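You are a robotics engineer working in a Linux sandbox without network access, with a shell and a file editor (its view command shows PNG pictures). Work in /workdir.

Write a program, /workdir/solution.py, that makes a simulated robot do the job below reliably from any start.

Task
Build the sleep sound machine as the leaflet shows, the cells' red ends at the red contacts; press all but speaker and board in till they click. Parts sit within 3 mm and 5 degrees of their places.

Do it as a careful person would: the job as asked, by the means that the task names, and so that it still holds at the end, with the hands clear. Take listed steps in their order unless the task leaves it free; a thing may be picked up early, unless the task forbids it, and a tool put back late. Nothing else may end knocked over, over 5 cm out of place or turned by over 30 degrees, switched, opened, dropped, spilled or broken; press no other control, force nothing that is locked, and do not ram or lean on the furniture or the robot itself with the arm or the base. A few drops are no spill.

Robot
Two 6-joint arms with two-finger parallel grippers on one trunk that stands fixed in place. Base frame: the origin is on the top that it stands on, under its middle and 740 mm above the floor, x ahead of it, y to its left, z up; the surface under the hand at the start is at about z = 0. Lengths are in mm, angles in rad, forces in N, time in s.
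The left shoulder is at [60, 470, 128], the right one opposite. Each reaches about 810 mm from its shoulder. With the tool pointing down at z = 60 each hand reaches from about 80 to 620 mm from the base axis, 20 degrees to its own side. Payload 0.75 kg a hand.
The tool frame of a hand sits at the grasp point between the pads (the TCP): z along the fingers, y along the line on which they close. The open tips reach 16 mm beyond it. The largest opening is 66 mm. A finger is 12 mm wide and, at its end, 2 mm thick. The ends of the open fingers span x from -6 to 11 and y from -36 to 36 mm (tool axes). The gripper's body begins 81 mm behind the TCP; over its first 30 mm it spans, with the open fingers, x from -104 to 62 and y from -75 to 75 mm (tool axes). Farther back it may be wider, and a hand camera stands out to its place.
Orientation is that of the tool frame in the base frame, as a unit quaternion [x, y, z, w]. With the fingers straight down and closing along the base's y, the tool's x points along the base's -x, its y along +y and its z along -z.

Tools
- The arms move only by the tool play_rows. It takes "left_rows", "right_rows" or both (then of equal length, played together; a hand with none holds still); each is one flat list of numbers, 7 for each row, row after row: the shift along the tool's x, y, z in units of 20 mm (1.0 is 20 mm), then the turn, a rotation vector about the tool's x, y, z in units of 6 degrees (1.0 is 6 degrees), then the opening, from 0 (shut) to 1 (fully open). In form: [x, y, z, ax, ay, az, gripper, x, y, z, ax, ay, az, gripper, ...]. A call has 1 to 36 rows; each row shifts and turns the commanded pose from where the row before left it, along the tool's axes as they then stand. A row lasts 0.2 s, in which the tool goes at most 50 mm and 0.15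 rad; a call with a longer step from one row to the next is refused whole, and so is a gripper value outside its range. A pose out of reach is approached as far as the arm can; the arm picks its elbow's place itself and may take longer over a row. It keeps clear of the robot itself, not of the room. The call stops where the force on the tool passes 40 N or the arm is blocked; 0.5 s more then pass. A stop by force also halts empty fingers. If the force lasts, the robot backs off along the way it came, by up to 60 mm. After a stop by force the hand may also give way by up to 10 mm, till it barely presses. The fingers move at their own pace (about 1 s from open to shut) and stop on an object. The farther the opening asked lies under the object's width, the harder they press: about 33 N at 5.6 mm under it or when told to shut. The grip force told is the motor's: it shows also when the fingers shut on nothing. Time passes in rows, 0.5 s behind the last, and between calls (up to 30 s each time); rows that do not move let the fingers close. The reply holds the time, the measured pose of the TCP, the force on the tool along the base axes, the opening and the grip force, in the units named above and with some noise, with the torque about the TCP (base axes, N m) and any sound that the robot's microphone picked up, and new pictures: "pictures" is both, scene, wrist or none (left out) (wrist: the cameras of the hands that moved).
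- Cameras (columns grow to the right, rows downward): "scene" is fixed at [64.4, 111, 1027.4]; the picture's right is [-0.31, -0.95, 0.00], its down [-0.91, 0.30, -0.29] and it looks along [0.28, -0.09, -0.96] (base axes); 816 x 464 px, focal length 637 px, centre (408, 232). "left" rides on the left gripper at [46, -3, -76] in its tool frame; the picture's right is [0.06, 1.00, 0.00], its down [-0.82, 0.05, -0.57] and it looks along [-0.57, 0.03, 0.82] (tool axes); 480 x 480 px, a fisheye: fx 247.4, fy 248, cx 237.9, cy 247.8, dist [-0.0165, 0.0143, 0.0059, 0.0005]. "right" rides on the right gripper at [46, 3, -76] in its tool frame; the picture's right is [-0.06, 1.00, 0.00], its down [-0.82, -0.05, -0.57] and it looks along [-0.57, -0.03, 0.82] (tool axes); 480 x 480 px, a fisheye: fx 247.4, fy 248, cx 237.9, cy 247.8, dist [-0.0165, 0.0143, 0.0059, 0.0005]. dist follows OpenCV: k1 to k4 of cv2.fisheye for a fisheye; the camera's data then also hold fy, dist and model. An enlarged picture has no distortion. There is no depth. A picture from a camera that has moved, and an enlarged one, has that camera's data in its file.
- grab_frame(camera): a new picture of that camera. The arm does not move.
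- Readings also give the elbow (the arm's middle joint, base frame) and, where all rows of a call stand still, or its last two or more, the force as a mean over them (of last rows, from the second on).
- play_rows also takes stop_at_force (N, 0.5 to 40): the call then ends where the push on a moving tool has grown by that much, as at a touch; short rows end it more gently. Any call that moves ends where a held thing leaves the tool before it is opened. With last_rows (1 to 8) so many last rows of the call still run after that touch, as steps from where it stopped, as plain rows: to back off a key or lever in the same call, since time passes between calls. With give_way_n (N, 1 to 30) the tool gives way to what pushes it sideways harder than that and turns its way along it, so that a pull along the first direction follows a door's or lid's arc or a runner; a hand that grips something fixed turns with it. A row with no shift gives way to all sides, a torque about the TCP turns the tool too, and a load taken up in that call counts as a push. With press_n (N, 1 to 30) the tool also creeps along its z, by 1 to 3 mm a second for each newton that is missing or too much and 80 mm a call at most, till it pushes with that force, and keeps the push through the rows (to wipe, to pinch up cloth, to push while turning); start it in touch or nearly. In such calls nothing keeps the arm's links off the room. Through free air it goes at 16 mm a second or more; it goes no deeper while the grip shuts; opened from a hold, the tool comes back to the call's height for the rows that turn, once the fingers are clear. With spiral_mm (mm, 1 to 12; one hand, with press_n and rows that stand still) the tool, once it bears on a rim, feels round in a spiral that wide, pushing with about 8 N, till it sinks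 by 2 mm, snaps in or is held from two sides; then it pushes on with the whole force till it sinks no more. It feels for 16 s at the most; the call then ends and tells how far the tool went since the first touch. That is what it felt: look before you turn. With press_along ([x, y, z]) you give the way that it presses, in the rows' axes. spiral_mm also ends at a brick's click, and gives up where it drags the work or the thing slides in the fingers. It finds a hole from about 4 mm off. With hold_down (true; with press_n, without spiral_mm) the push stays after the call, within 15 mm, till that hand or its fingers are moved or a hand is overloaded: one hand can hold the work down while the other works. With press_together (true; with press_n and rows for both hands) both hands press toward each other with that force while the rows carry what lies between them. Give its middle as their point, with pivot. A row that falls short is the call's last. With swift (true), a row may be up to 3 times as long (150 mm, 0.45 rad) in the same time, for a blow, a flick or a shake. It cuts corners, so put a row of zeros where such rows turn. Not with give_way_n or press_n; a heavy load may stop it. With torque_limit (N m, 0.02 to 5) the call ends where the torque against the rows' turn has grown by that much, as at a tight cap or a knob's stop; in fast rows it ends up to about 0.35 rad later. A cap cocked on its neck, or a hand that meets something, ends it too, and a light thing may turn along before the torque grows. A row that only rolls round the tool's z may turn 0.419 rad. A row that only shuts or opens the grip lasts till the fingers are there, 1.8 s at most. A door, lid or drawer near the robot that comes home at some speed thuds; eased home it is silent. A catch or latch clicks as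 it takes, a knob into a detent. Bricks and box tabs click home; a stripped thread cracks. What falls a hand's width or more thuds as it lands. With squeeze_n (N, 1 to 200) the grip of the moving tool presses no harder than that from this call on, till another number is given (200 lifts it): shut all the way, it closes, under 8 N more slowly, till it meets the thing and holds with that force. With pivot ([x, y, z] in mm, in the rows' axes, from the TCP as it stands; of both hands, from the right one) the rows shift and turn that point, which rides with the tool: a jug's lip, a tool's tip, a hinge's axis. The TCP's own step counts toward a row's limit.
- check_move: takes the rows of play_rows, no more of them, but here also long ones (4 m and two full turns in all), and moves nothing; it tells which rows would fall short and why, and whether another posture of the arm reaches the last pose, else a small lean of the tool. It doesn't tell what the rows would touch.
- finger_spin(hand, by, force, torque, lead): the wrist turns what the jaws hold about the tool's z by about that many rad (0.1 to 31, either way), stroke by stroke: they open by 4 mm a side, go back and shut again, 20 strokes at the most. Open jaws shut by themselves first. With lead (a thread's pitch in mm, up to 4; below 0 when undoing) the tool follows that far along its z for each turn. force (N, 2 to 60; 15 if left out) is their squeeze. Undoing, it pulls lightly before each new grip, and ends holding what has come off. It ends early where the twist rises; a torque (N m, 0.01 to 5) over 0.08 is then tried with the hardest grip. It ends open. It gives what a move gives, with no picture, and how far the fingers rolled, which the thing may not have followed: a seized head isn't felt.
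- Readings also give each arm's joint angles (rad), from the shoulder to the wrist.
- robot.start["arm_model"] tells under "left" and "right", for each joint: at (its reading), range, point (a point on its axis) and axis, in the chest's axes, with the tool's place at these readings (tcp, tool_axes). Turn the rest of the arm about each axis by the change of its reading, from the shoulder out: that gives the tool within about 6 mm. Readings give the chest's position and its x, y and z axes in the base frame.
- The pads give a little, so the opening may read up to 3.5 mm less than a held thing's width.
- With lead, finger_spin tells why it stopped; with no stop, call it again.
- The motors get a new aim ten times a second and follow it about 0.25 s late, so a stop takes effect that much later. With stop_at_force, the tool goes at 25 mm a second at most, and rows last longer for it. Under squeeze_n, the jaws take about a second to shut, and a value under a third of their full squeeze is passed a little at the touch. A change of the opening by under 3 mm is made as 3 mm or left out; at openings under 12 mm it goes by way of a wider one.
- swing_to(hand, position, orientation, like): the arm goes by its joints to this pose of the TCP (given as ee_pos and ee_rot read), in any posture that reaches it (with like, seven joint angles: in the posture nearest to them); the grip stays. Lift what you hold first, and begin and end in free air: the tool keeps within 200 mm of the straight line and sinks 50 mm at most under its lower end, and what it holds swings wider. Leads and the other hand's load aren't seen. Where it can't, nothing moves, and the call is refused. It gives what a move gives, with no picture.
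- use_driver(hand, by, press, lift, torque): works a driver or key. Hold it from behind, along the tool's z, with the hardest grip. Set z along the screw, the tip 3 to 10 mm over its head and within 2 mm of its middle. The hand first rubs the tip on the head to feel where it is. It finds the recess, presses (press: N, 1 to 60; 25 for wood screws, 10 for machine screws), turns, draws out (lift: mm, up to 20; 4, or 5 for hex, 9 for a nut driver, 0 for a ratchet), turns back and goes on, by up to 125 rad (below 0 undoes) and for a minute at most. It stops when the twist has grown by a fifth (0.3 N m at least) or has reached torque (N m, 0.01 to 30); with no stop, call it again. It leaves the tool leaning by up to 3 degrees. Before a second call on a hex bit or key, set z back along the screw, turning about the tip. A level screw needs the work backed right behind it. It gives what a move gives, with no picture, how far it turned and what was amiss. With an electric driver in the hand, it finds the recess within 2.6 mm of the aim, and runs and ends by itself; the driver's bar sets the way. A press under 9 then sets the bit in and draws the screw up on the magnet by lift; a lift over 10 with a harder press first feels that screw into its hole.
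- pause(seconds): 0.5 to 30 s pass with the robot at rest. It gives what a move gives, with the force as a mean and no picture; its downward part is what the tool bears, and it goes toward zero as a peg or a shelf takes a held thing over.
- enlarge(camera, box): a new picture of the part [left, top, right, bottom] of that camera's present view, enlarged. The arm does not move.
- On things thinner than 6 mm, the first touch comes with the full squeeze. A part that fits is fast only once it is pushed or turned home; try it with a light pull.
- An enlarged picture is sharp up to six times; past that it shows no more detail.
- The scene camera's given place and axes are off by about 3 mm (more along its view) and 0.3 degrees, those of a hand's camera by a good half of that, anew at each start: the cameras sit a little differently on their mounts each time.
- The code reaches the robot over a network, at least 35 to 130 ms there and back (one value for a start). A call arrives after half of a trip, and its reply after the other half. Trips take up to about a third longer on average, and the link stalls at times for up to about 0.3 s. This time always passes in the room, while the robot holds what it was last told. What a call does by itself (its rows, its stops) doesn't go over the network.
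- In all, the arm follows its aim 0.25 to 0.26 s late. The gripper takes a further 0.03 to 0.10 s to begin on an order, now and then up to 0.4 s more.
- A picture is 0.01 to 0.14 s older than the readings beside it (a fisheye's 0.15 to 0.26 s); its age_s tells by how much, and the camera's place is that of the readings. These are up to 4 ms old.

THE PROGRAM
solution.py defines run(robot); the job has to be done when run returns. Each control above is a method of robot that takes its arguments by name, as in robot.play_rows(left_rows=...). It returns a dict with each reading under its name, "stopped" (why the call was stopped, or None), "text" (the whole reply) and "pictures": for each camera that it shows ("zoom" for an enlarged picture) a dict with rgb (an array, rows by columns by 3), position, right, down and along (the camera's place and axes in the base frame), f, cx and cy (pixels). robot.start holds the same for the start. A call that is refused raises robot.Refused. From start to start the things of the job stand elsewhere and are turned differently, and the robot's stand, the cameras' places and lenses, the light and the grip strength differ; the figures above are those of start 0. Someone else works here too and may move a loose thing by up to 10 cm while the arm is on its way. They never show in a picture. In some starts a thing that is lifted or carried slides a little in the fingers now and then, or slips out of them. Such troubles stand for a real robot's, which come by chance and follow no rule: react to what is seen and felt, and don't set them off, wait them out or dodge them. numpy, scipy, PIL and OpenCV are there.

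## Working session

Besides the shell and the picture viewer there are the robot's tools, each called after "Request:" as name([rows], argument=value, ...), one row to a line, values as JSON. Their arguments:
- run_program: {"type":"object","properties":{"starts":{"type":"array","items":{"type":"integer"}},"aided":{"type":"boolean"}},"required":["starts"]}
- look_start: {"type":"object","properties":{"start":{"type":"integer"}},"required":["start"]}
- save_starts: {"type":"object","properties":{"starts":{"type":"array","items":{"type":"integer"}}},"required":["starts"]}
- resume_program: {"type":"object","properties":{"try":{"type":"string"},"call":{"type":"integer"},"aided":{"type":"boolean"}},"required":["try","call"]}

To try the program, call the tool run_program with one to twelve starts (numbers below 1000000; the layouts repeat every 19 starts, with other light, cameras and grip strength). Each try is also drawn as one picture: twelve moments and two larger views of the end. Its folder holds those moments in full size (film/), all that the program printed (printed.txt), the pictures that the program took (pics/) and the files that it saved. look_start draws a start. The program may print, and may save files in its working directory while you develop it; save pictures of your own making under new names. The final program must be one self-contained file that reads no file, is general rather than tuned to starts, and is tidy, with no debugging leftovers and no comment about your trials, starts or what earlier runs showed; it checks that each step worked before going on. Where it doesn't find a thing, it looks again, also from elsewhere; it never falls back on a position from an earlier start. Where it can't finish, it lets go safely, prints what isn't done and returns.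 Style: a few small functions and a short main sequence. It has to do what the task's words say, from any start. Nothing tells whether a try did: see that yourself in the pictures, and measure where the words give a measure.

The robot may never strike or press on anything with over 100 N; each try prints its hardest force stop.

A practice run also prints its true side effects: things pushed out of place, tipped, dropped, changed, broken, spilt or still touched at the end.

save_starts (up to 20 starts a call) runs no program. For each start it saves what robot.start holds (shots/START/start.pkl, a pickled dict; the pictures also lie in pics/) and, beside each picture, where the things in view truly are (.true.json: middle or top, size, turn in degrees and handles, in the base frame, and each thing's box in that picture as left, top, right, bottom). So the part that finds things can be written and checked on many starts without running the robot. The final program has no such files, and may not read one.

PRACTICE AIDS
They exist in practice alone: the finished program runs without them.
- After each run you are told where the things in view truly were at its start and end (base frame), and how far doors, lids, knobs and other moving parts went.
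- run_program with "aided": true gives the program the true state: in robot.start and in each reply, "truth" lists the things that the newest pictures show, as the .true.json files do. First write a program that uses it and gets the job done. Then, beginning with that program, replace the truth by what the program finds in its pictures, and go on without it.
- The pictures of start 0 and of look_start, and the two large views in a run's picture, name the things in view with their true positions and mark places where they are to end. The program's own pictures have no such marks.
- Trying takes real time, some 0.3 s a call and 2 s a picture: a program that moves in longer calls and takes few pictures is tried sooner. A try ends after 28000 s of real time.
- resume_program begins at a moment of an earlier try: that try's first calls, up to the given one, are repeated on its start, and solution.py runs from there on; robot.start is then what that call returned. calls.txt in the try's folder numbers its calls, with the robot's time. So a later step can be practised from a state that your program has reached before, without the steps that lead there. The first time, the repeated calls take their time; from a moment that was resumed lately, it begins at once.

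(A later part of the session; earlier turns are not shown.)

View /tmp/m0.png

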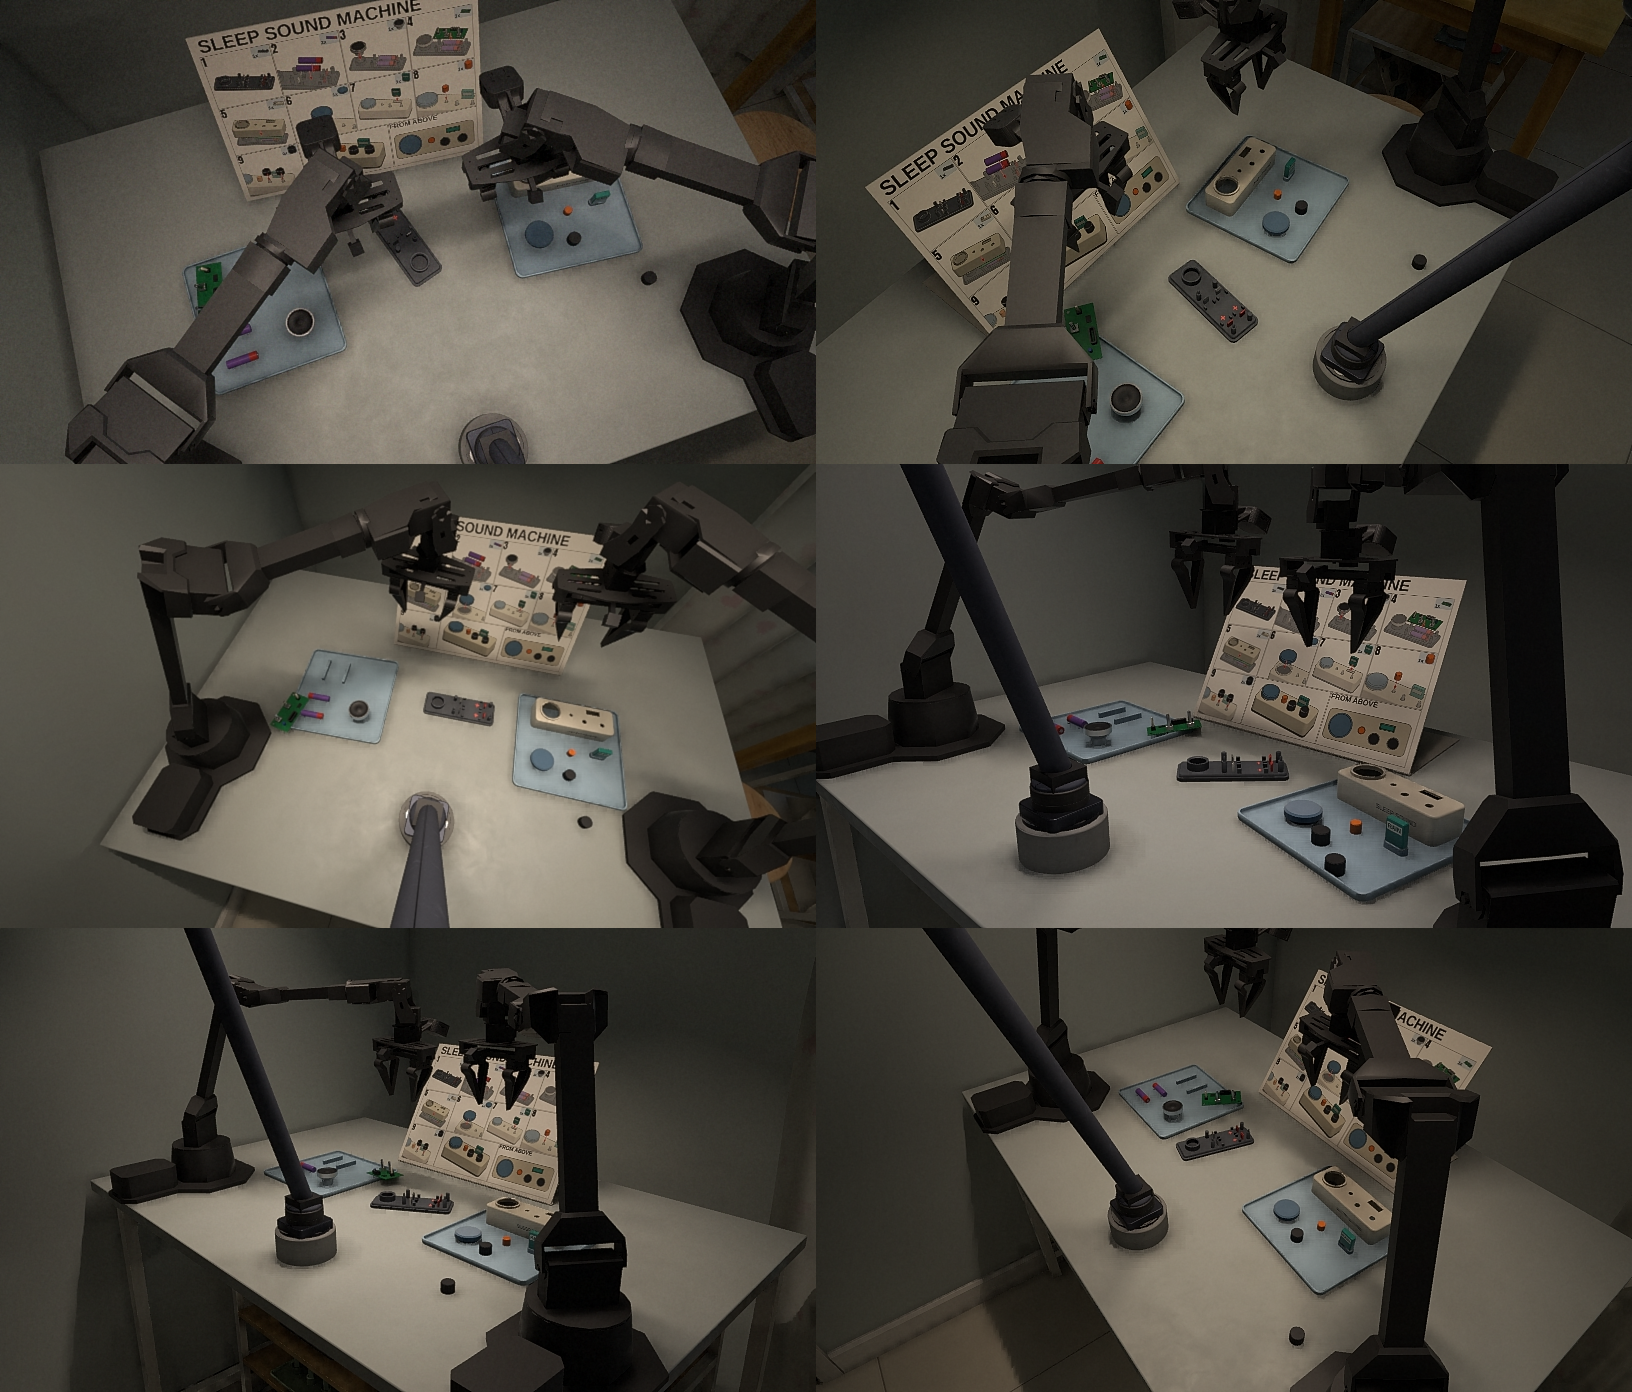

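View /tmp/m1.png

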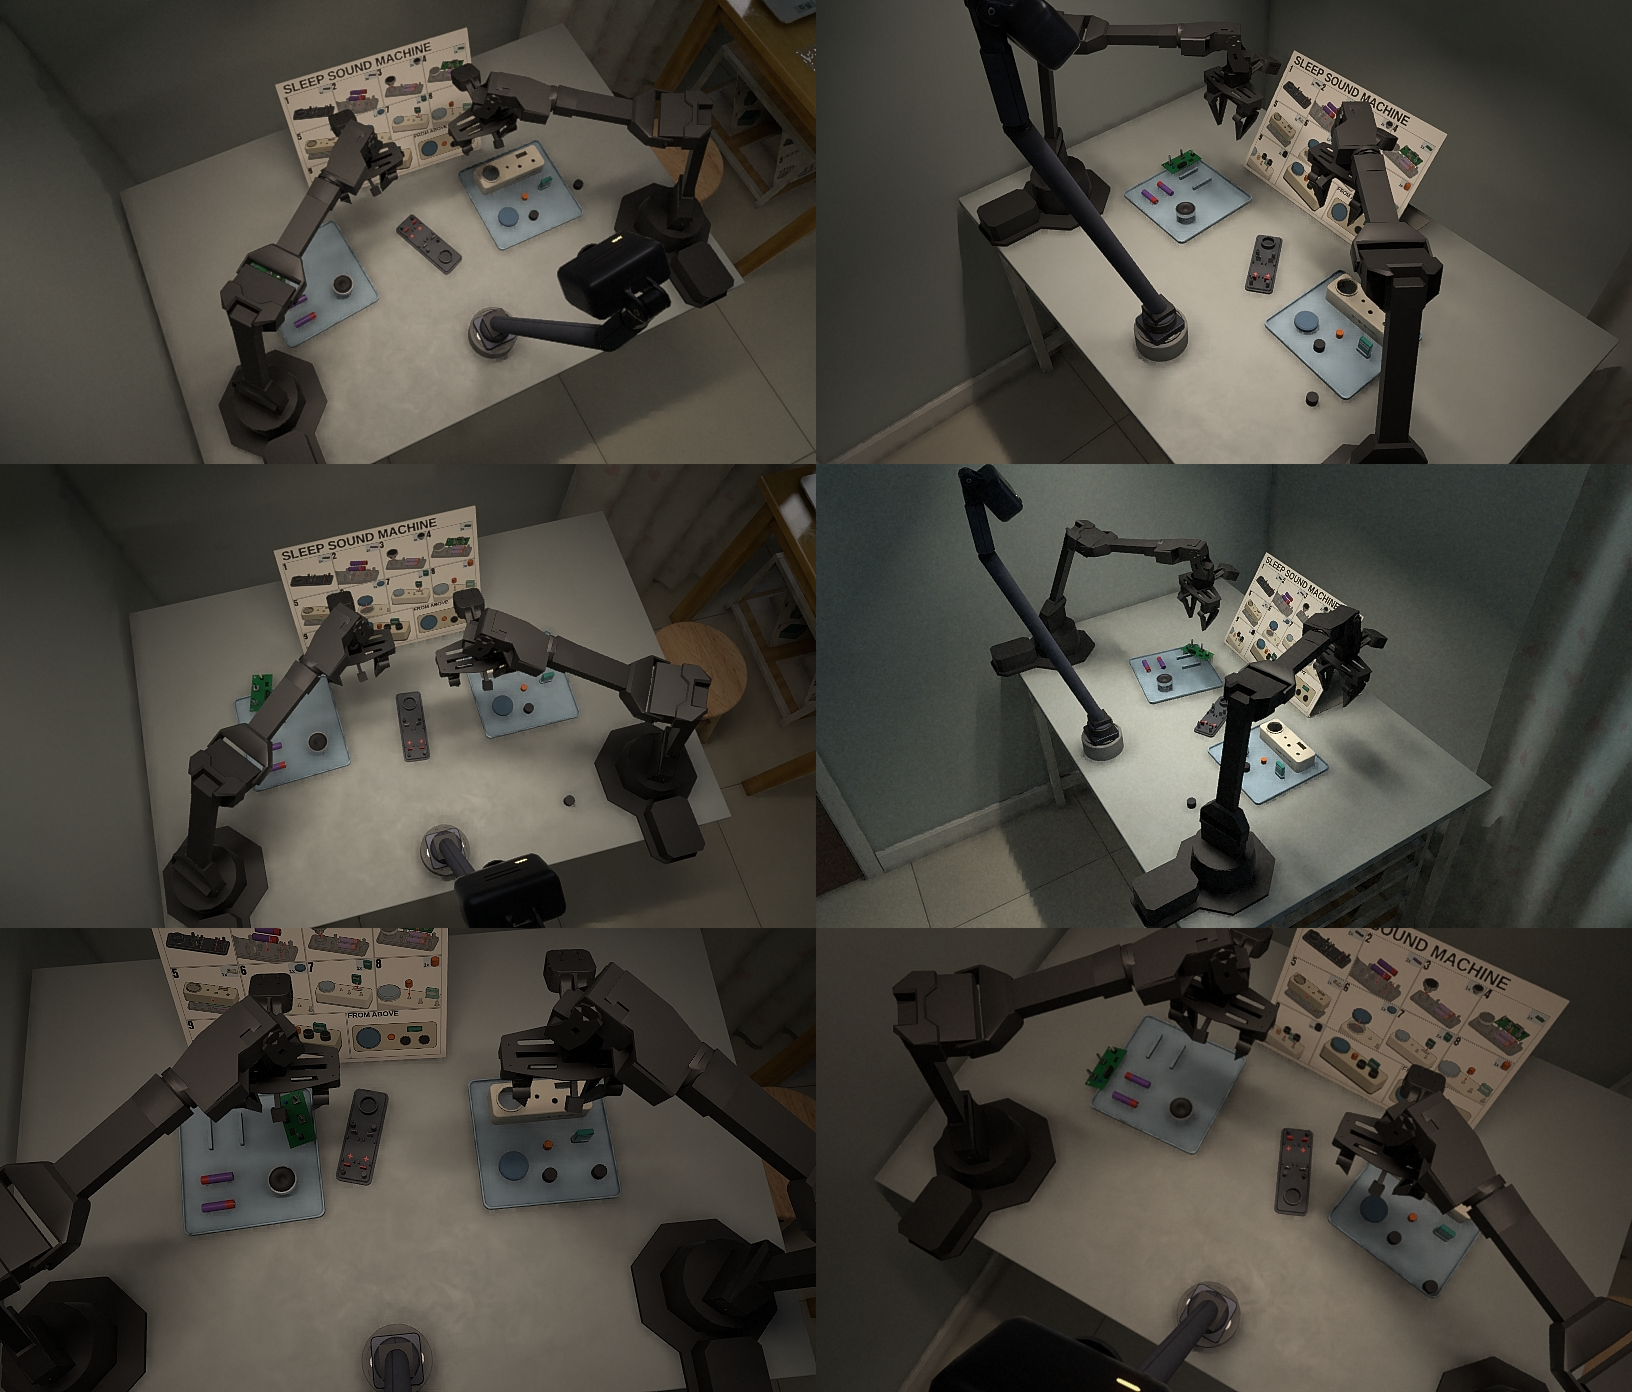

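View /tmp/m2.png

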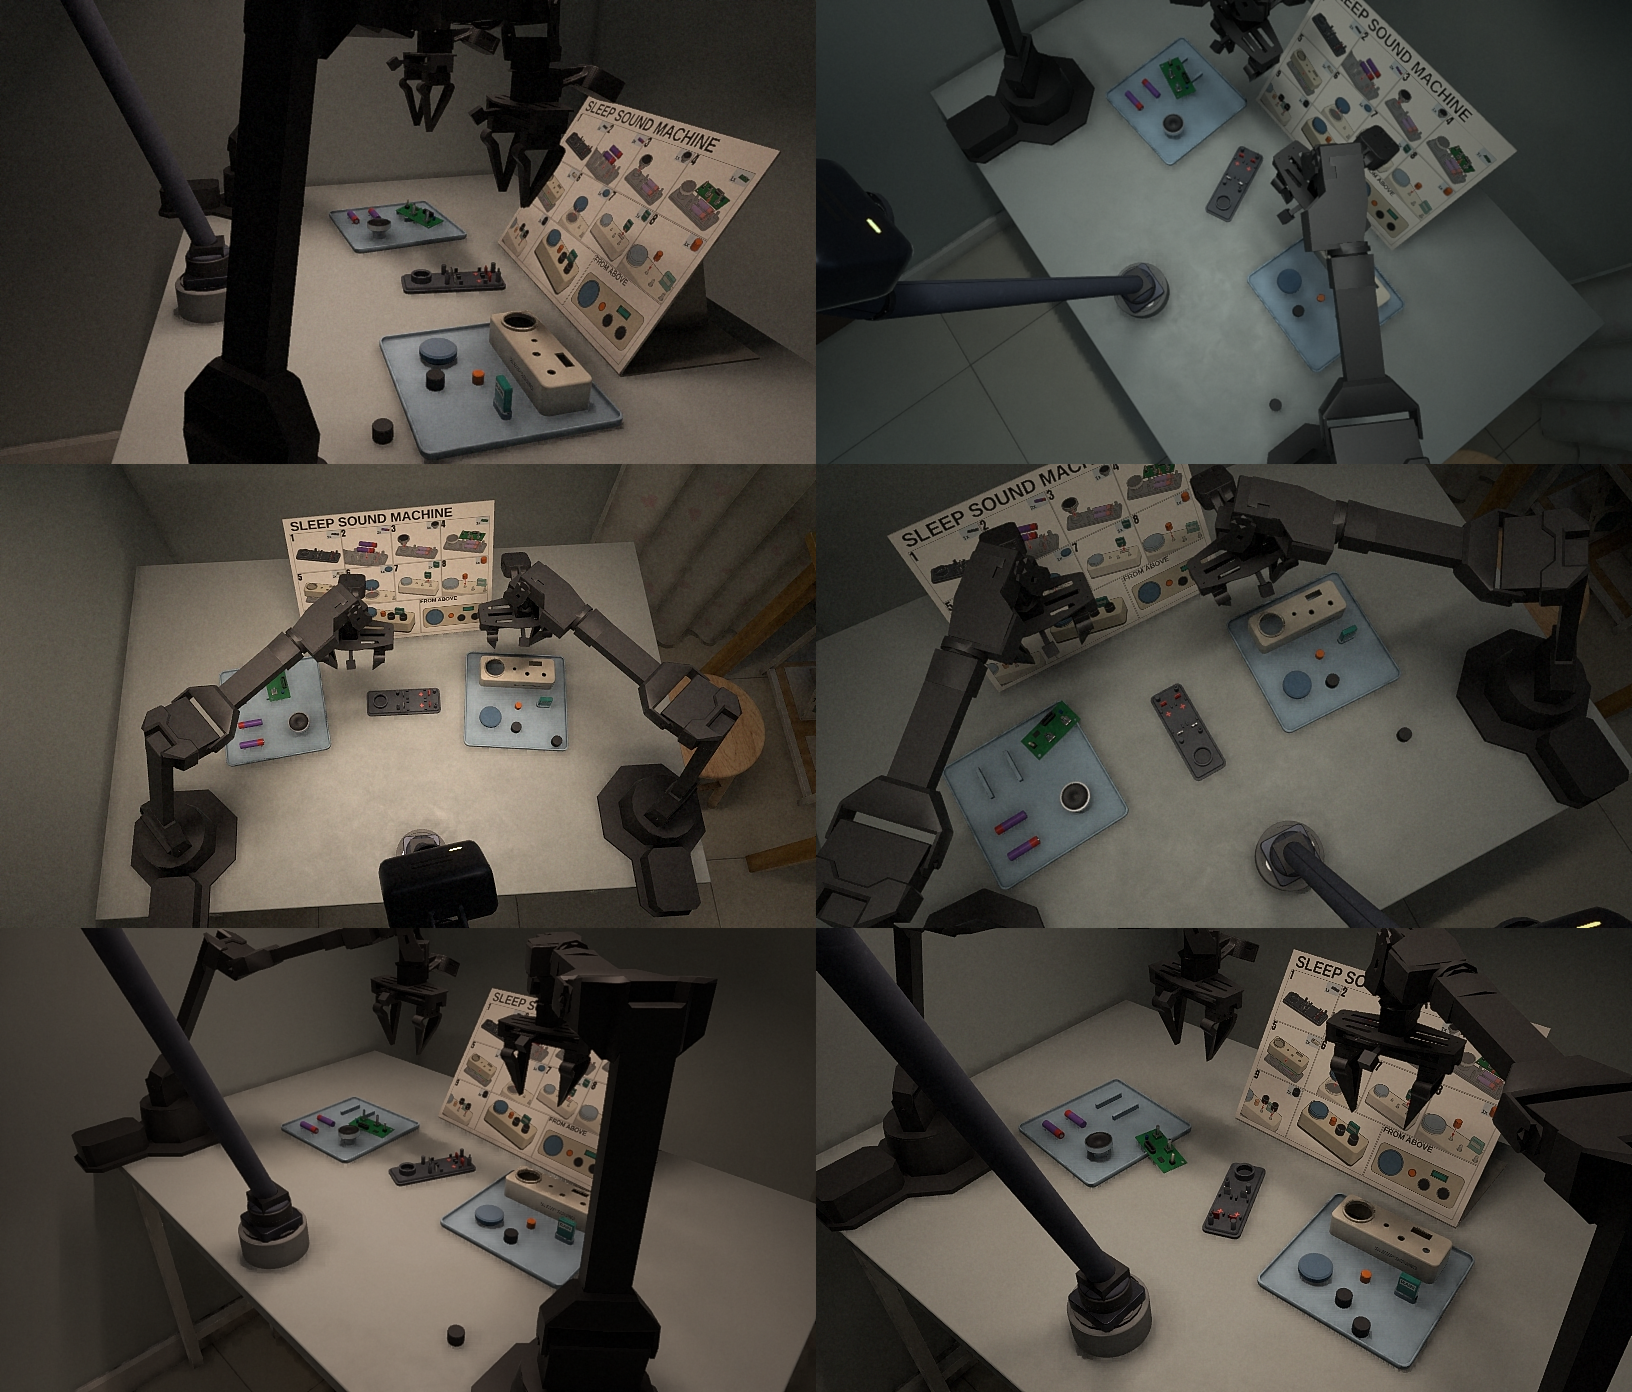

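```bash
cd /workdir; cat > base.py <<'E'
import numpy as np, cv2, pickle, time
from scipy.spatial.transform import Rotation as Rot
from PIL import Image
def down(yaw):
    return Rot.from_euler('z',yaw,degrees=True).as_matrix()@np.diag([-1.,1,-1])
def pose(r,h): return np.array(r[h+'_ee_pos'],float),Rot.from_quat(r[h+'_ee_rot']).as_matrix()
def rows(p0,R0,p1,R1,g,step=40,turn=0.14,n=None):
    rv=Rot.from_matrix(R0.T@R1).as_rotvec()
    n=n or max(1,int(np.ceil(max(np.linalg.norm(p1-p0)/step,np.linalg.norm(rv)/turn))))
    out=[];R=R0
    for i in range(n):
        out+=list(R.T@(p1-p0)/n/20)+list(rv/n/np.radians(6))+[g]
        R=R@Rot.from_rotvec(rv/n).as_matrix()
    return [float(x) for x in out]
def proj(c,P):
    d=np.atleast_2d(P)-c['position'];x,y,z=d@c['right'],d@c['down'],d@c['along']
    if c.get('model')=='fisheye':
        r=np.hypot(x,y);t=np.arctan2(r,z);k=c['dist'];td=t*(1+k[0]*t**2+k[1]*t**4+k[2]*t**6+k[3]*t**8)
        return np.c_[c['cx']+c['f']*td*x/r,c['cy']+c['fy']*td*y/r]
    return np.c_[c['cx']+c['f']*x/z,c['cy']+c.get('fy',c['f'])*y/z]
E
cat > solution.py <<'E'
import sys; sys.path.insert(0,'/workdir')
E
cat base.py > solution.py; cat >> solution.py <<'E'
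def run(robot):
    r=robot.start
    T={}
    for t in r['truth']: print(t)
    def go(h,p,R,g=1):
        nonlocal r
        p0,R0=pose(r,h)
        r=robot.play_rows(**{h+'_rows':rows(p0,R0,np.array(p,float),R,g)})
        p1,R1=pose(r,h);print(h,p,np.round(p1-p,1),np.round(np.degrees(Rot.from_matrix(R1@R.T).as_rotvec()),2))
    go('left',[150,250,250],down(0)); go('right',[150,-250,250],down(0))
    print(r['text'])
    c=robot.start['pictures']['scene']
    for box in ([75,0,235,130],[215,0,375,100],[110,90,270,230],[240,50,400,190]):
        z=robot.enlarge(camera='scene',box=box)
        print(z['text'],{k:(v if k!='rgb' else v.shape) for k,v in z['pictures']['zoom'].items()})
    go('left',[330,94,260],down(0)@Rot.from_euler('y',-40,degrees=True).as_matrix())
    z=robot.grab_frame(camera='left')
    go('left',[300,94,260],down(180)@Rot.from_euler('y',40,degrees=True).as_matrix())
    z=robot.grab_frame(camera='left')
E
```

```text
(no output)
```

Request:
run_program(starts=[15], aided=true)

```text
start 15: the program ran to its end; ended at 12 s after 10 calls; force stops 0; side effects: none; picture: runs/002_start15/film.png
truly, at the start (base frame, mm): sound machine chassis middle [245.0, 51.0, 17.0], turned 3.0 degrees; small speaker middle [222.0, 250.0, 19.0], turned -84.0 degrees; circuit board middle [344.0, 248.0, 22.0], turned -70.0 degrees; lithium cell middle [189.0, 352.0, 11.0], turned -84.0 degrees; lithium cell middle [234.0, 356.0, 11.0], turned 96.0 degrees; sound machine cover middle [337.0, -196.0, 25.0], turned -89.0 degrees; speaker grille middle [234.0, -142.0, 12.0], turned -89.0 degrees; sound cartridge middle [272.0, -256.0, 23.0], turned -89.0 degrees; power button middle [264.0, -201.0, 11.0], turned -89.0 degrees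; control knob middle [214.0, -197.0, 12.0], turned -89.0 degrees; control knob middle [84.0, -256.0, 8.0], turned -31.0 degrees; leaflet middle [547.0, 94.0, 133.0], turned -88.0 degrees; cover tray middle [279.0, -196.0, 6.0], turned -89.0 degrees; cell tray middle [264.0, 306.0, 7.0], turned -84.0 degrees
truly, at the end (base frame, mm): sound machine chassis middle [245.0, 51.0, 17.0], turned 3.0 degrees; small speaker middle [222.0, 250.0, 19.0], turned -84.0 degrees; circuit board middle [344.0, 248.0, 22.0], turned -70.0 degrees; lithium cell middle [189.0, 352.0, 11.0], turned -84.0 degrees; lithium cell middle [234.0, 356.0, 11.0], turned 96.0 degrees; sound machine cover middle [337.0, -196.0, 25.0], turned -89.0 degrees; speaker grille middle [234.0, -142.0, 12.0], turned -89.0 degrees; sound cartridge middle [272.0, -256.0, 23.0], turned -89.0 degrees; power button middle [264.0, -201.0, 11.0], turned -89.0 degrees; control knob middle [214.0, -197.0, 12.0], turned -89.0 degrees; control knob middle [84.0, -256.0, 8.0], turned -31.0 degrees; cover tray middle [279.0, -196.0, 6.0], turned -89.0 degrees; leaflet middle [547.0, 94.0, 133.0], turned -88.0 degrees; cell tray middle [264.0, 306.0, 7.0], turned -84.0 degrees
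_top_z': [0.0, 265.0]}
{'name': 'cover tray', 'centre': [279.0, -196.0, 6.0], 'size': [220.0, 220.0, 12.0], 'yaw': -89.0, 'tilt': 0, 'foot_top_z': [0.0, 12.0]}
{'name': 'cell tray', 'centre': [264.0, 306.0, 7.0], 'size': [220.0, 220.0, 14.0], 'yaw': -84.0, 'tilt': 0, 'foot_top_z': [0.0, 14.0]}
left [150, 250, 250] [ 1.1 -2.2  0.3] [-0.34 -0.46 -0.11]
right [150, -250, 250] [ 2.   2.4 -2.5] [ 0.8  -0.46  0.  ]
time: 4.0
left_ee_pos: [150.8, 248.4, 249.8]
left_ee_rot: [0.001, 1.0, -0.003, 0.004]
left_ft_force: [2.5, -5.1, 2.6]
left_wrist_torque: [-0.2, -0.02, -0.01]
left_gripper_width: 65.9
left_grip_force: 0.1
left_joint angles: [1.187, -0.398, 0.0, 1.895, -0.005, 1.637, 1.183]
left_elbow: [37.0, 527.1, 428.1]
right_ee_pos: [152.0, -247.6, 247.5]
right_ee_rot: [0.0, 1.0, 0.007, 0.004]
right_ft_force: [1.5, 3.9, 2.8]
right_wrist_torque: [0.14, -0.01, 0.05]
right_gripper_width: 65.9
right_grip_force: 0.1
right_joint angles: [1.182, -0.4, 0.0, 1.904, -0.003, 1.621, 1.182]
right_elbow: [37.0, -527.0, 427.9]
right joints allow a turn about the tool's z of: [1.745, -4.189]
chest position: [-0.2, -0.0, 128.1]
chest axes: [[1.0, 0.0, 0.0], [0.0, 1.0, 0.0], [0.0, 0.0, 1.0]]
3.57 times; it has an f, cx and cy of its own {'position': array([ -6.1, 109.5, 994.8]), 'right': array([-0.4472, -0.8944,  0.    ]), 'down': array([-0.8535,  0.4268, -0.2988]), 'along': array([ 0.2673, -0.1336, -0.9543]), 'f': 2275.1, 'cx': 1311.0, 'cy': 828.1, 'age_s': 0.017, 'rgb': (464, 816, 3)}
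4.64 times; it has an f, cx and cy of its own {'position': array([ -6.1, 109.5, 994.8]), 'right': array([-0.4472, -0.8944,  0.    ]), 'down': array([-0.8535,  0.4268, -0.2988]), 'along': array([ 0.2673, -0.1336, -0.9543]), 'f': 2957.6, 'cx': 932.3, 'cy': 1076.5, 'age_s': 0.017, 'rgb': (464, 816, 3)}
3.31 times; it has an f, cx and cy of its own {'position': array([ -6.1, 109.5, 994.8]), 'right': array([-0.4472, -0.8944,  0.    ]), 'down': array([-0.8535,  0.4268, -0.2988]), 'along': array([ 0.2673, -0.1336, -0.9543]), 'f': 2112.6, 'cx': 1130.5, 'cy': 470.6, 'age_s': 0.017, 'rgb': (464, 816, 3)}
3.31 times; it has an f, cx and cy of its own {'position': array([ -6.1, 109.5, 994.8]), 'right': array([-0.4472, -0.8944,  0.    ]), 'down': array([-0.8535,  0.4268, -0.2988]), 'along': array([ 0.2673, -0.1336, -0.9543]), 'f': 2112.6, 'cx': 699.7, 'cy': 603.2, 'age_s': 0.018, 'rgb': (464, 816, 3)}
left [330, 94, 260] [-6.7  4.3 -3.3] [ 0.66  0.59 -0.13]
left [300, 94, 260] [ 5.6 -4.6 -3.4] [ 0.02 -0.39  0.62]
```

```bash
cd /workdir; ls runs/002_start15 runs/002_start15/pics; cat runs/002_start15/calls.txt | cut -c1-200; python3 -c "
from PIL import Image;import numpy as np,glob
f=sorted(glob.glob('runs/002_start15/pics/*zoom*.png'));print(f)
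a=[np.array(Image.open(x).convert('RGB')) for x in f]
m=np.vstack([np.hstack(a[:2]),np.hstack(a[2:4])]).astype(float)
Image.fromarray(np.clip(255*(m/150)**0.8,0,255).astype('uint8')).save('/tmp/a.png')
"
```

```text
runs/002_start15:
calls.txt
film
film.png
pics
printed.txt
solution.py

runs/002_start15/pics:
000_left.json
000_left.png
000_right.json
000_right.png
000_scene.json
000_scene.png
003_zoom.json
003_zoom.png
004_zoom.json
004_zoom.png
005_zoom.json
005_zoom.png
006_zoom.json
006_zoom.png
009_left.json
009_left.png
012_left.json
012_left.png
1 2.0 s play_rows
2 4.0 s play_rows
3 4.1 s enlarge
4 4.2 s enlarge
5 4.3 s enlarge
6 4.4 s enlarge
7 6.2 s play_rows
8 6.3 s grab_frame
9 11.5 s play_rows
10 11.6 s grab_frame
['runs/002_start15/pics/003_zoom.png', 'runs/002_start15/pics/004_zoom.png', 'runs/002_start15/pics/005_zoom.png', 'runs/002_start15/pics/006_zoom.png']
```

View /tmp/a.png

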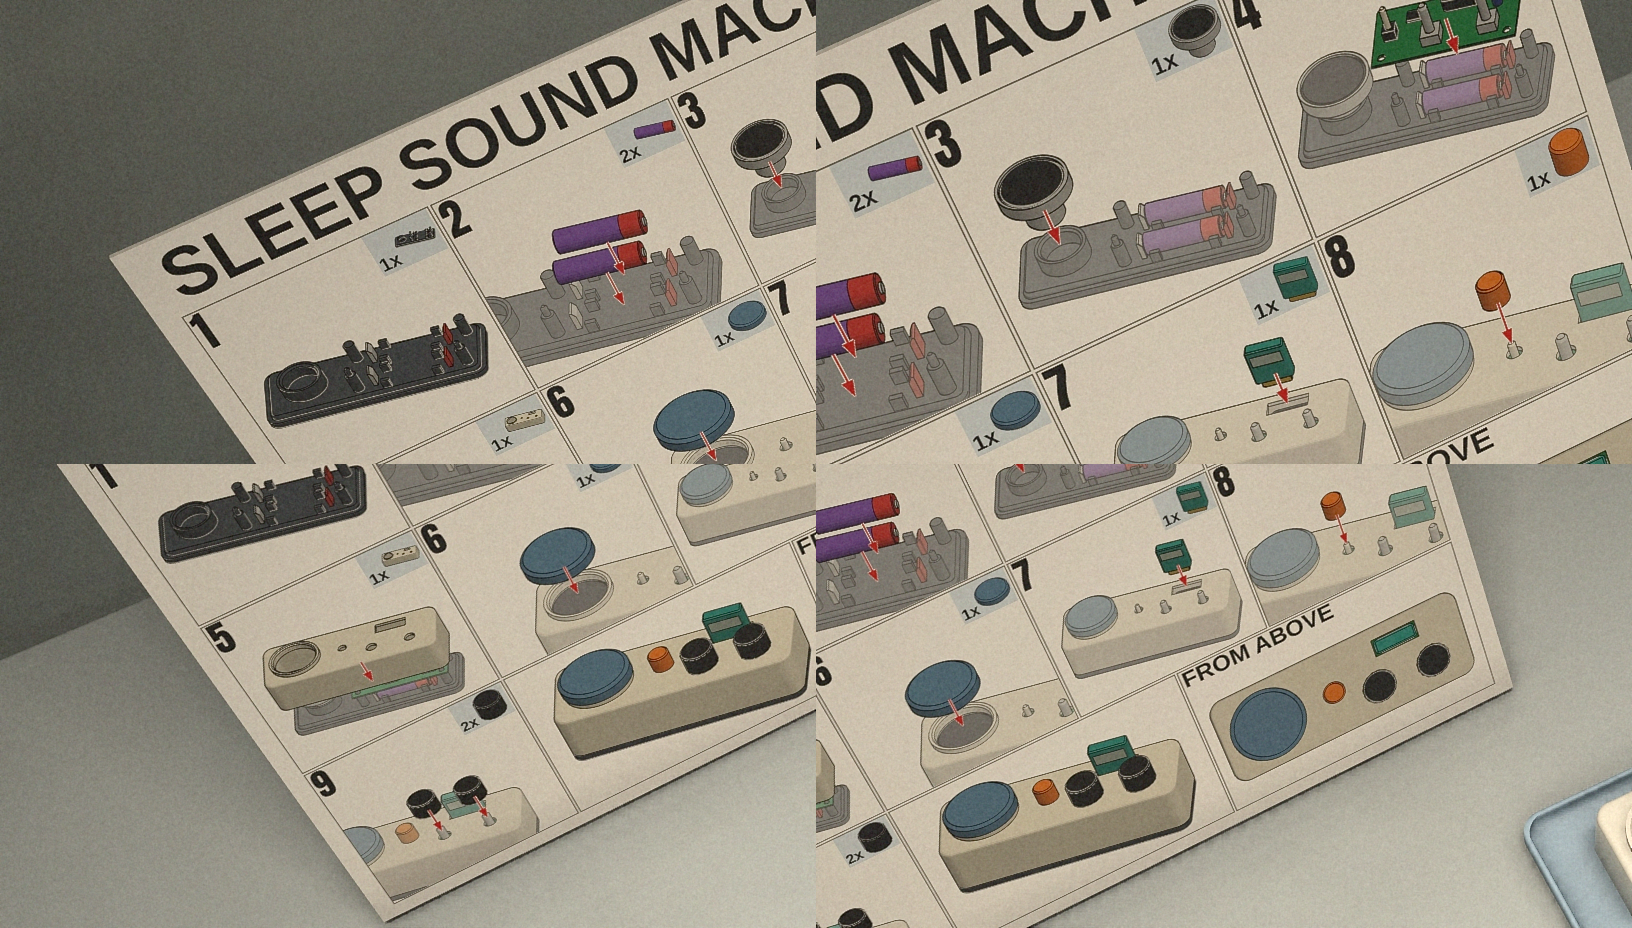

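```bash
cd /workdir; cat >> base.py <<'E'
CAMP={'left':np.array([46,-3,-76.]),'right':np.array([46,3,-76.])}
class Bot:
    def __init__(s,robot): s.robot=robot; s.r=robot.start; s.log=[]
    def go(s,h,p,R,g=1,**k):
        p0,R0=pose(s.r,h)
        s.r=s.robot.play_rows(**{h+'_rows':rows(p0,R0,np.array(p,float),R,g)},**k)
        p1,R1=pose(s.r,h);print(h,np.round(p),np.round(p1-p,1),np.round(np.degrees(Rot.from_matrix(R1@R.T).as_rotvec()),2),s.r['stopped'])
    def shot(s,h,P,rad,name):
        f=s.robot.grab_frame(camera=h); c=f['pictures'][h]
        u=proj(c,P)[0]; w=c['f']*rad/np.linalg.norm(P-c['position'])
        z=s.robot.enlarge(camera=h,box=[int(max(0,u[0]-w)),int(max(0,u[1]-w)),int(min(480,u[0]+w)),int(min(480,u[1]+w))])
        zz=z['pictures']['zoom']
        print(name,z['text'],{k:(v if k!='rgb' else v.shape) for k,v in zz.items()})
        s.log.append(dict(name=name,h=h,full=c,zoom=zz,r={k:v for k,v in s.r.items() if k!='pictures'}))
    def save(s): pickle.dump(s.log,open('log.pkl','wb'))
def truth(r,name): return [t for t in r['truth'] if name in t['name']]
E
cat base.py > solution.py; cat >> solution.py <<'E'
def run(robot):
    import os; print(os.getcwd(), os.path.exists('/workdir/base.py'), os.cpu_count())
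    b=Bot(robot); S=robot.start
    def view(h,P,yaw,pitch,dist,rad,name):
        R=down(yaw)@Rot.from_euler('y',pitch,degrees=True).as_matrix()
        d=R@np.array([-0.68,0,0.73])
        p=P-d*dist-R@CAMP[h]
        b.go(h,p,R); b.shot(h,P,rad,name)
    b.go('right',[250,-250,200],down(0))
    ch=np.array(truth(S,'chassis')[0]['centre'])
    view('left',ch,-90,0,190,95,'ch')
    view('left',ch,-90,30,170,95,'ch')
    view('left',ch+[35,0,0],-90,15,140,50,'ch')
    view('left',ch+[-45,0,0],-90,15,140,50,'ch')
    view('left',ch+[25,0,0],0,0,190,60,'ch')
    bd=np.array(truth(S,'board')[0]['centre'])
    view('left',bd,0,30,160,60,'bd')
    view('left',bd,0,0,180,60,'bd')
    view('left',bd,-100,0,180,60,'bd')
    view('left',np.array(truth(S,'speaker')[0]['centre']),-90,-10,190,40,'sp')
    b.go('left',[250,250,200],down(0))
    cv=np.array(truth(S,'machine cover')[0]['centre'])
    view('right',cv,0,30,180,95,'cv')
    view('right',cv,0,0,200,95,'cv')
    view('right',np.array([245,-200,10.]),0,-10,200,85,'small')
    b.save()
E
```

```text
(no output)
```

Request:
run_program(starts=[15], aided=true)

```text
start 15: the program ran to its end; ended at 28 s after 38 calls; force stops 0; side effects: none; picture: runs/003_start15/film.png
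truly, at the start (base frame, mm): sound machine chassis middle [245.0, 51.0, 17.0], turned 3.0 degrees; small speaker middle [222.0, 250.0, 19.0], turned -84.0 degrees; circuit board middle [344.0, 248.0, 22.0], turned -70.0 degrees; lithium cell middle [189.0, 352.0, 11.0], turned -84.0 degrees; lithium cell middle [234.0, 356.0, 11.0], turned 96.0 degrees; sound machine cover middle [337.0, -196.0, 25.0], turned -89.0 degrees; speaker grille middle [234.0, -142.0, 12.0], turned -89.0 degrees; sound cartridge middle [272.0, -256.0, 23.0], turned -89.0 degrees; power button middle [264.0, -201.0, 11.0], turned -89.0 degrees; control knob middle [214.0, -197.0, 12.0], turned -89.0 degrees; control knob middle [84.0, -256.0, 8.0], turned -31.0 degrees; leaflet middle [547.0, 94.0, 133.0], turned -88.0 degrees; cover tray middle [279.0, -196.0, 6.0], turned -89.0 degrees; cell tray middle [264.0, 306.0, 7.0], turned -84.0 degrees
truly, at the end (base frame, mm): sound machine chassis middle [307.0, 84.0, 17.0], turned 3.0 degrees; small speaker middle [222.0, 250.0, 19.0], turned -84.0 degrees; circuit board middle [344.0, 248.0, 22.0], turned -70.0 degrees; lithium cell middle [189.0, 352.0, 11.0], turned -84.0 degrees; lithium cell middle [234.0, 356.0, 11.0], turned 96.0 degrees; sound machine cover middle [337.0, -196.0, 25.0], turned -89.0 degrees; speaker grille middle [234.0, -142.0, 12.0], turned -89.0 degrees; sound cartridge middle [272.0, -256.0, 23.0], turned -89.0 degrees; power button middle [264.0, -201.0, 11.0], turned -89.0 degrees; control knob middle [214.0, -197.0, 12.0], turned -89.0 degrees; control knob middle [84.0, -256.0, 8.0], turned -31.0 degrees; cover tray middle [279.0, -196.0, 6.0], turned -89.0 degrees; cell tray middle [264.0, 306.0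, 7.0], turned -84.0 degrees; leaflet middle [547.0, 94.0, 133.0], turned -88.0 degrees
, 252.2, 183.7]), 'right': array([-0.0583,  0.9982,  0.0082]), 'down': array([0.9938, 0.0572, 0.0947]), 'along': array([ 0.0941,  0.0137, -0.9955]), 'f': 573.6, 'cx': 276.6, 'cy': 145.6, 'age_s': 0.163, 'rgb': (480, 480, 3)}
left [268. 251.  77.] [ 0.2 -1.2 -2.9] [ 0.23  1.15 -0.23] None
bd 2.49 times; it has an f, cx and cy of its own {'position': array([223.9, 249. , 151.2]), 'right': array([-0.0559,  0.9984,  0.0081]), 'down': array([0.826 , 0.0417, 0.5621]), 'along': array([ 0.5609,  0.0381, -0.827 ]), 'f': 616.2, 'cx': 280.0, 'cy': 127.3, 'age_s': 0.185, 'rgb': (480, 480, 3)}
left [360. 323.  77.] [-1.6  1.1  2.1] [-0.48 -0.85 -0.14] None
bd 2.62 times; it has an f, cx and cy of its own {'position': array([364.1, 372.6, 155.5]), 'right': array([ 0.9932, -0.1148,  0.0164]), 'down': array([-0.1032, -0.8095,  0.5781]), 'along': array([-0.053 , -0.5759, -0.8158]), 'f': 647.6, 'cx': 274.9, 'cy': 132.9, 'age_s': 0.176, 'rgb': (480, 480, 3)}
left [225. 343.  66.] [ 6.3 -0.4 -0.3] [ 0.26 -0.02 -0.24] None
sp 4.31 times; it has an f, cx and cy of its own {'position': array([229.3, 402.9, 132.5]), 'right': array([ 0.9984,  0.0555, -0.01  ]), 'down': array([ 0.0465, -0.7091,  0.7036]), 'along': array([ 0.0319, -0.7029, -0.7105]), 'f': 1065.6, 'cx': 334.1, 'cy': 70.1, 'age_s': 0.152, 'rgb': (480, 480, 3)}
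left [250 250 200] [-2.8  2.  -0.2] [-0.11  0.11  0.23] None
right [ 299. -199.  111.] [-2.4  0.7  3.6] [ 0.36 -0.45  0.02] None
cv 1.39 times; it has an f, cx and cy of its own {'position': array([ 293.5, -196.4,  202.4]), 'right': array([ 0.0504,  0.9985, -0.0204]), 'down': array([ 0.9943, -0.0482,  0.0958]), 'along': array([ 0.0946, -0.0251, -0.9952]), 'f': 343.7, 'cx': 220.9, 'cy': 162.5, 'age_s': 0.178, 'rgb': (480, 480, 3)}
right [ 247. -199.   95.] [ 2.9  1.6 -4.4] [-0.46  0.8   0.11] None
cv 1.51 times; it has an f, cx and cy of its own {'position': array([ 204.7, -195.7,  165.7]), 'right': array([ 0.0557,  0.9984, -0.0084]), 'down': array([ 0.8228, -0.0411,  0.5668]), 'along': array([ 0.5656, -0.0385, -0.8238]), 'f': 374.6, 'cx': 216.6, 'cy': 154.9, 'age_s': 0.176, 'rgb': (480, 480, 3)}
right [ 144. -203.   63.] [ 2.3 -1.1  1.9] [-0.1  -0.55 -0.12] None
small 1.88 times; it has an f, cx and cy of its own {'position': array([  87.2, -202.4,  130.3]), 'right': array([0.0596, 0.9982, 0.0108]), 'down': array([ 0.6945, -0.0492,  0.7178]), 'along': array([ 0.717 , -0.0352, -0.6962]), 'f': 464.1, 'cx': 208.1, 'cy': 168.1, 'age_s': 0.165, 'rgb': (480, 480, 3)}
```

```bash
cd /workdir; head -1 runs/003_start15/printed.txt; ls runs/003_start15; cat > show.py <<'E'
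import sys,pickle,numpy as np,cv2
from PIL import Image
def bright(a,g=0.6):
    a=a.astype(float);m=np.percentile(a,99.5)
    return np.clip(255*(a/m)**g,0,255).astype('uint8')
def sheet(ims,cols,out,scale=1):
    h=max(i.shape[0] for i in ims);w=max(i.shape[1] for i in ims)
    n=-(-len(ims)//cols);S=np.zeros((n*h,cols*w,3),'uint8')
    for k,i in enumerate(ims): S[k//cols*h:k//cols*h+i.shape[0],k%cols*w:k%cols*w+i.shape[1]]=i
    if scale!=1: S=cv2.resize(S,None,fx=scale,fy=scale,interpolation=cv2.INTER_AREA if scale<1 else cv2.INTER_CUBIC)
    Image.fromarray(S).save(out)
E
python3 -c "
from show import *
L=pickle.load(open('runs/003_start15/log.pkl','rb'))
sheet([bright(l['zoom']['rgb']) for l in L],4,'/tmp/a.png')"
```

```text
/workdir/runs/003_start15 True 2
calls.txt
film
film.png
log.pkl
pics
printed.txt
solution.py
```

View /tmp/a.png

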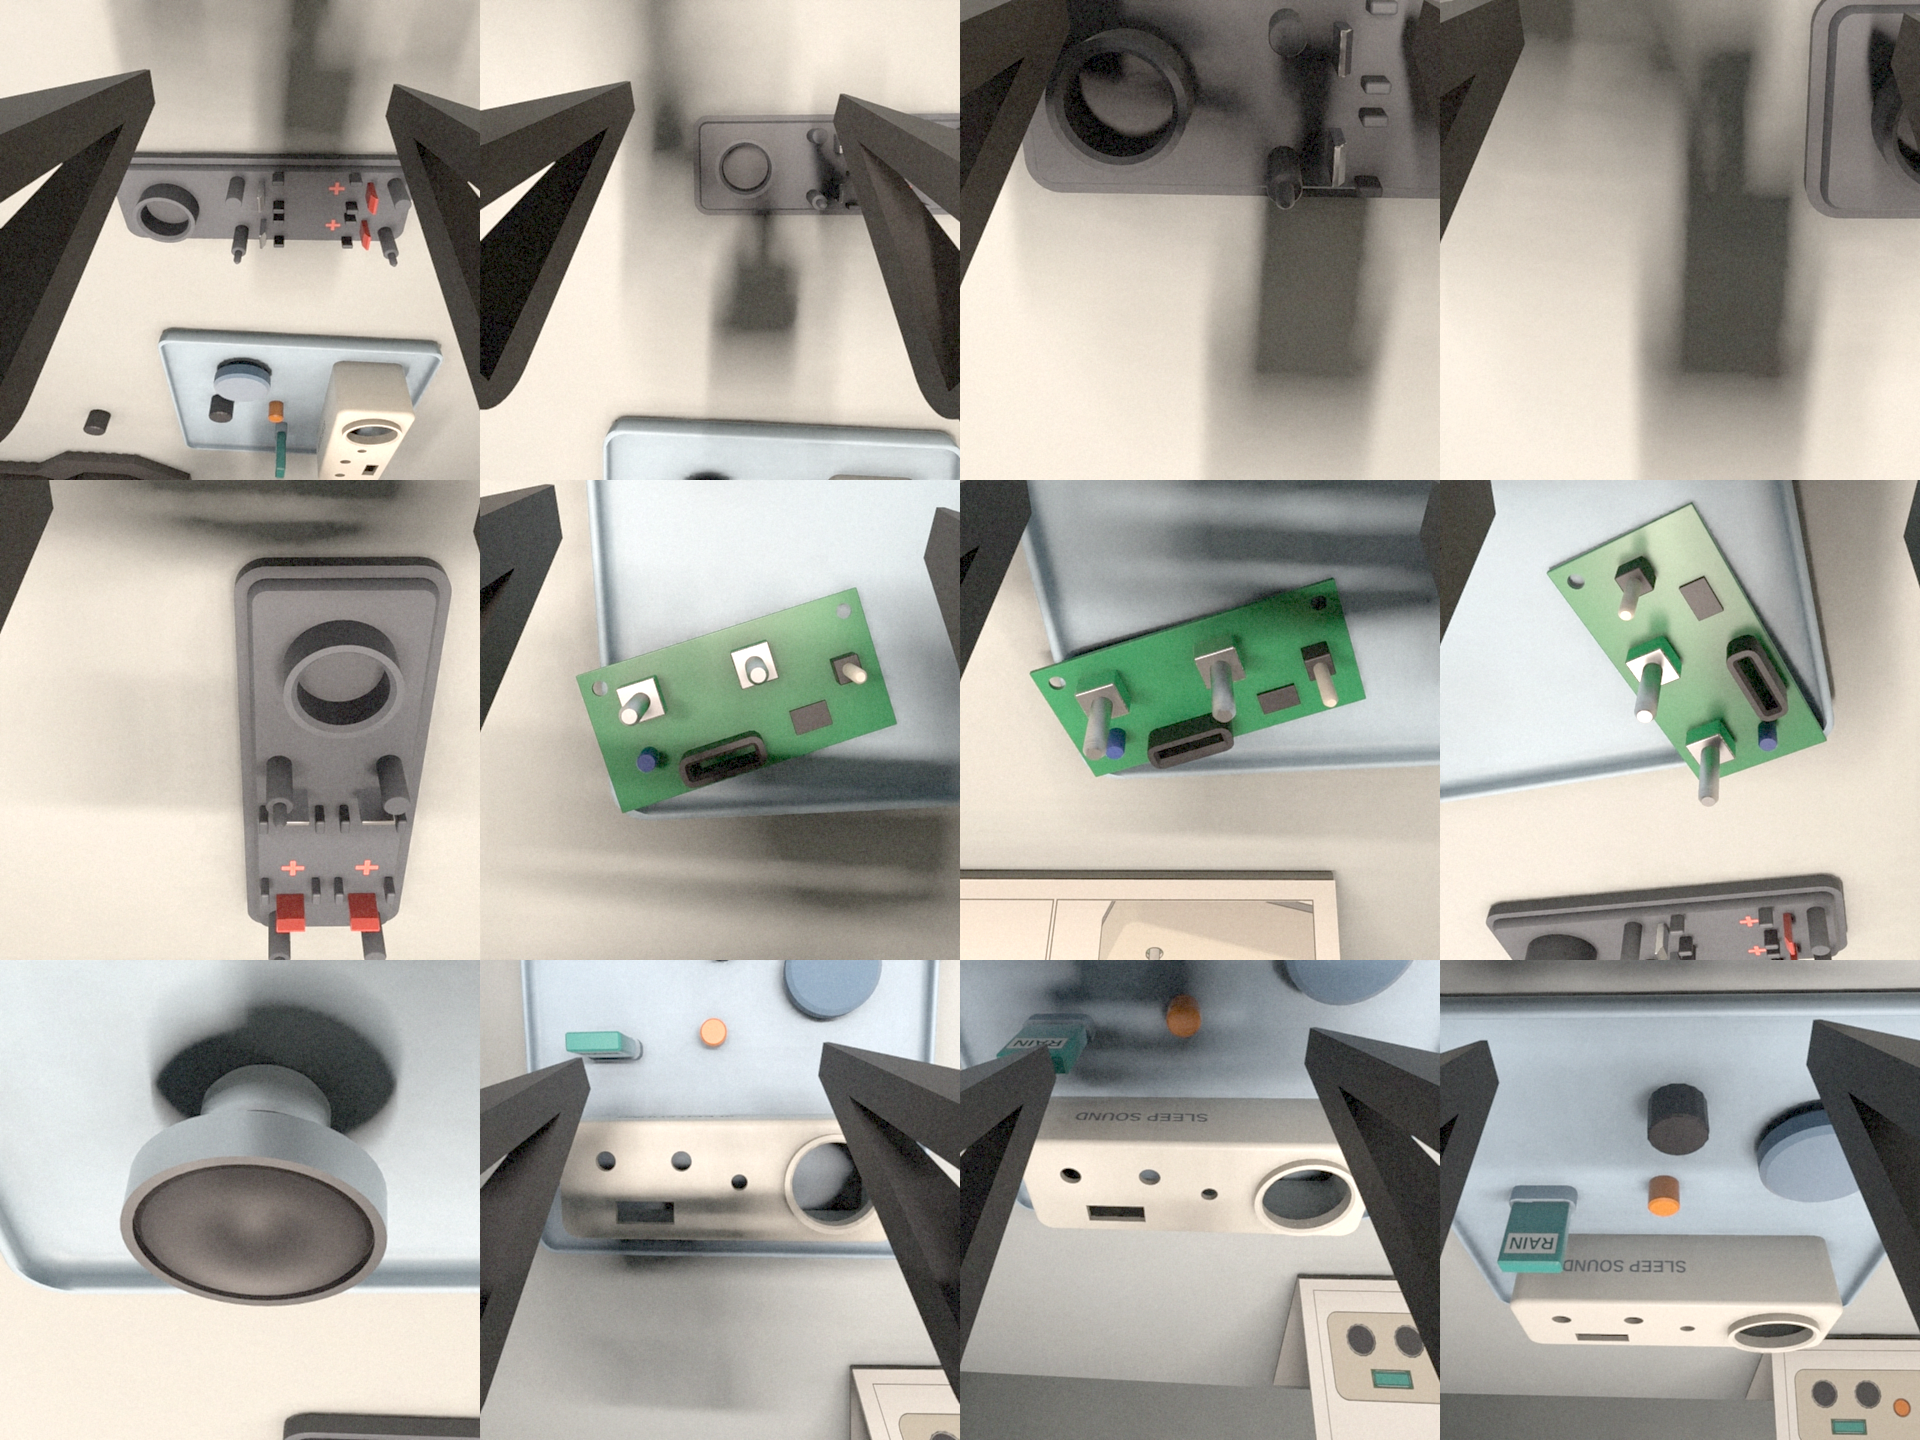

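```bash
cd /workdir; cat > solution.py <<'E'
import sys; sys.path.insert(0,'/workdir')
from base import *
np.set_printoptions(suppress=True,precision=2,linewidth=200)
def run(robot):
    b=Bot(robot); h='right'
    b.go('left',[200,300,200],down(0))
    R=down(45); b.go(h,[280,-50,100],R)
    P0=np.array([280,-50,100.])
    def play(rws,tag,**k):
        t0=b.r['time']
        b.r=robot.play_rows(right_rows=[float(x) for x in np.ravel(rws)],**k)
        p,Q=pose(b.r,h)
        print(tag,'dt %.1f'%(b.r['time']-t0),R.T@(p-P0),np.degrees(Rot.from_matrix(R.T@Q).as_rotvec()),b.r['right_ft_force'],b.r['stopped'])
    for i in range(3): play([[0,0,0,0,0,0,1]]*2,'zero')
    for ax in range(3):
        for d in [1]*6+[-1]*8+[2]:
            v=np.zeros(7);v[ax]=d/20;v[6]=1
            play([v],'ax%d %+d'%(ax,d))
    print(b.r['text'])
    print(b.r.keys())
E
```

```text
(no output)
```

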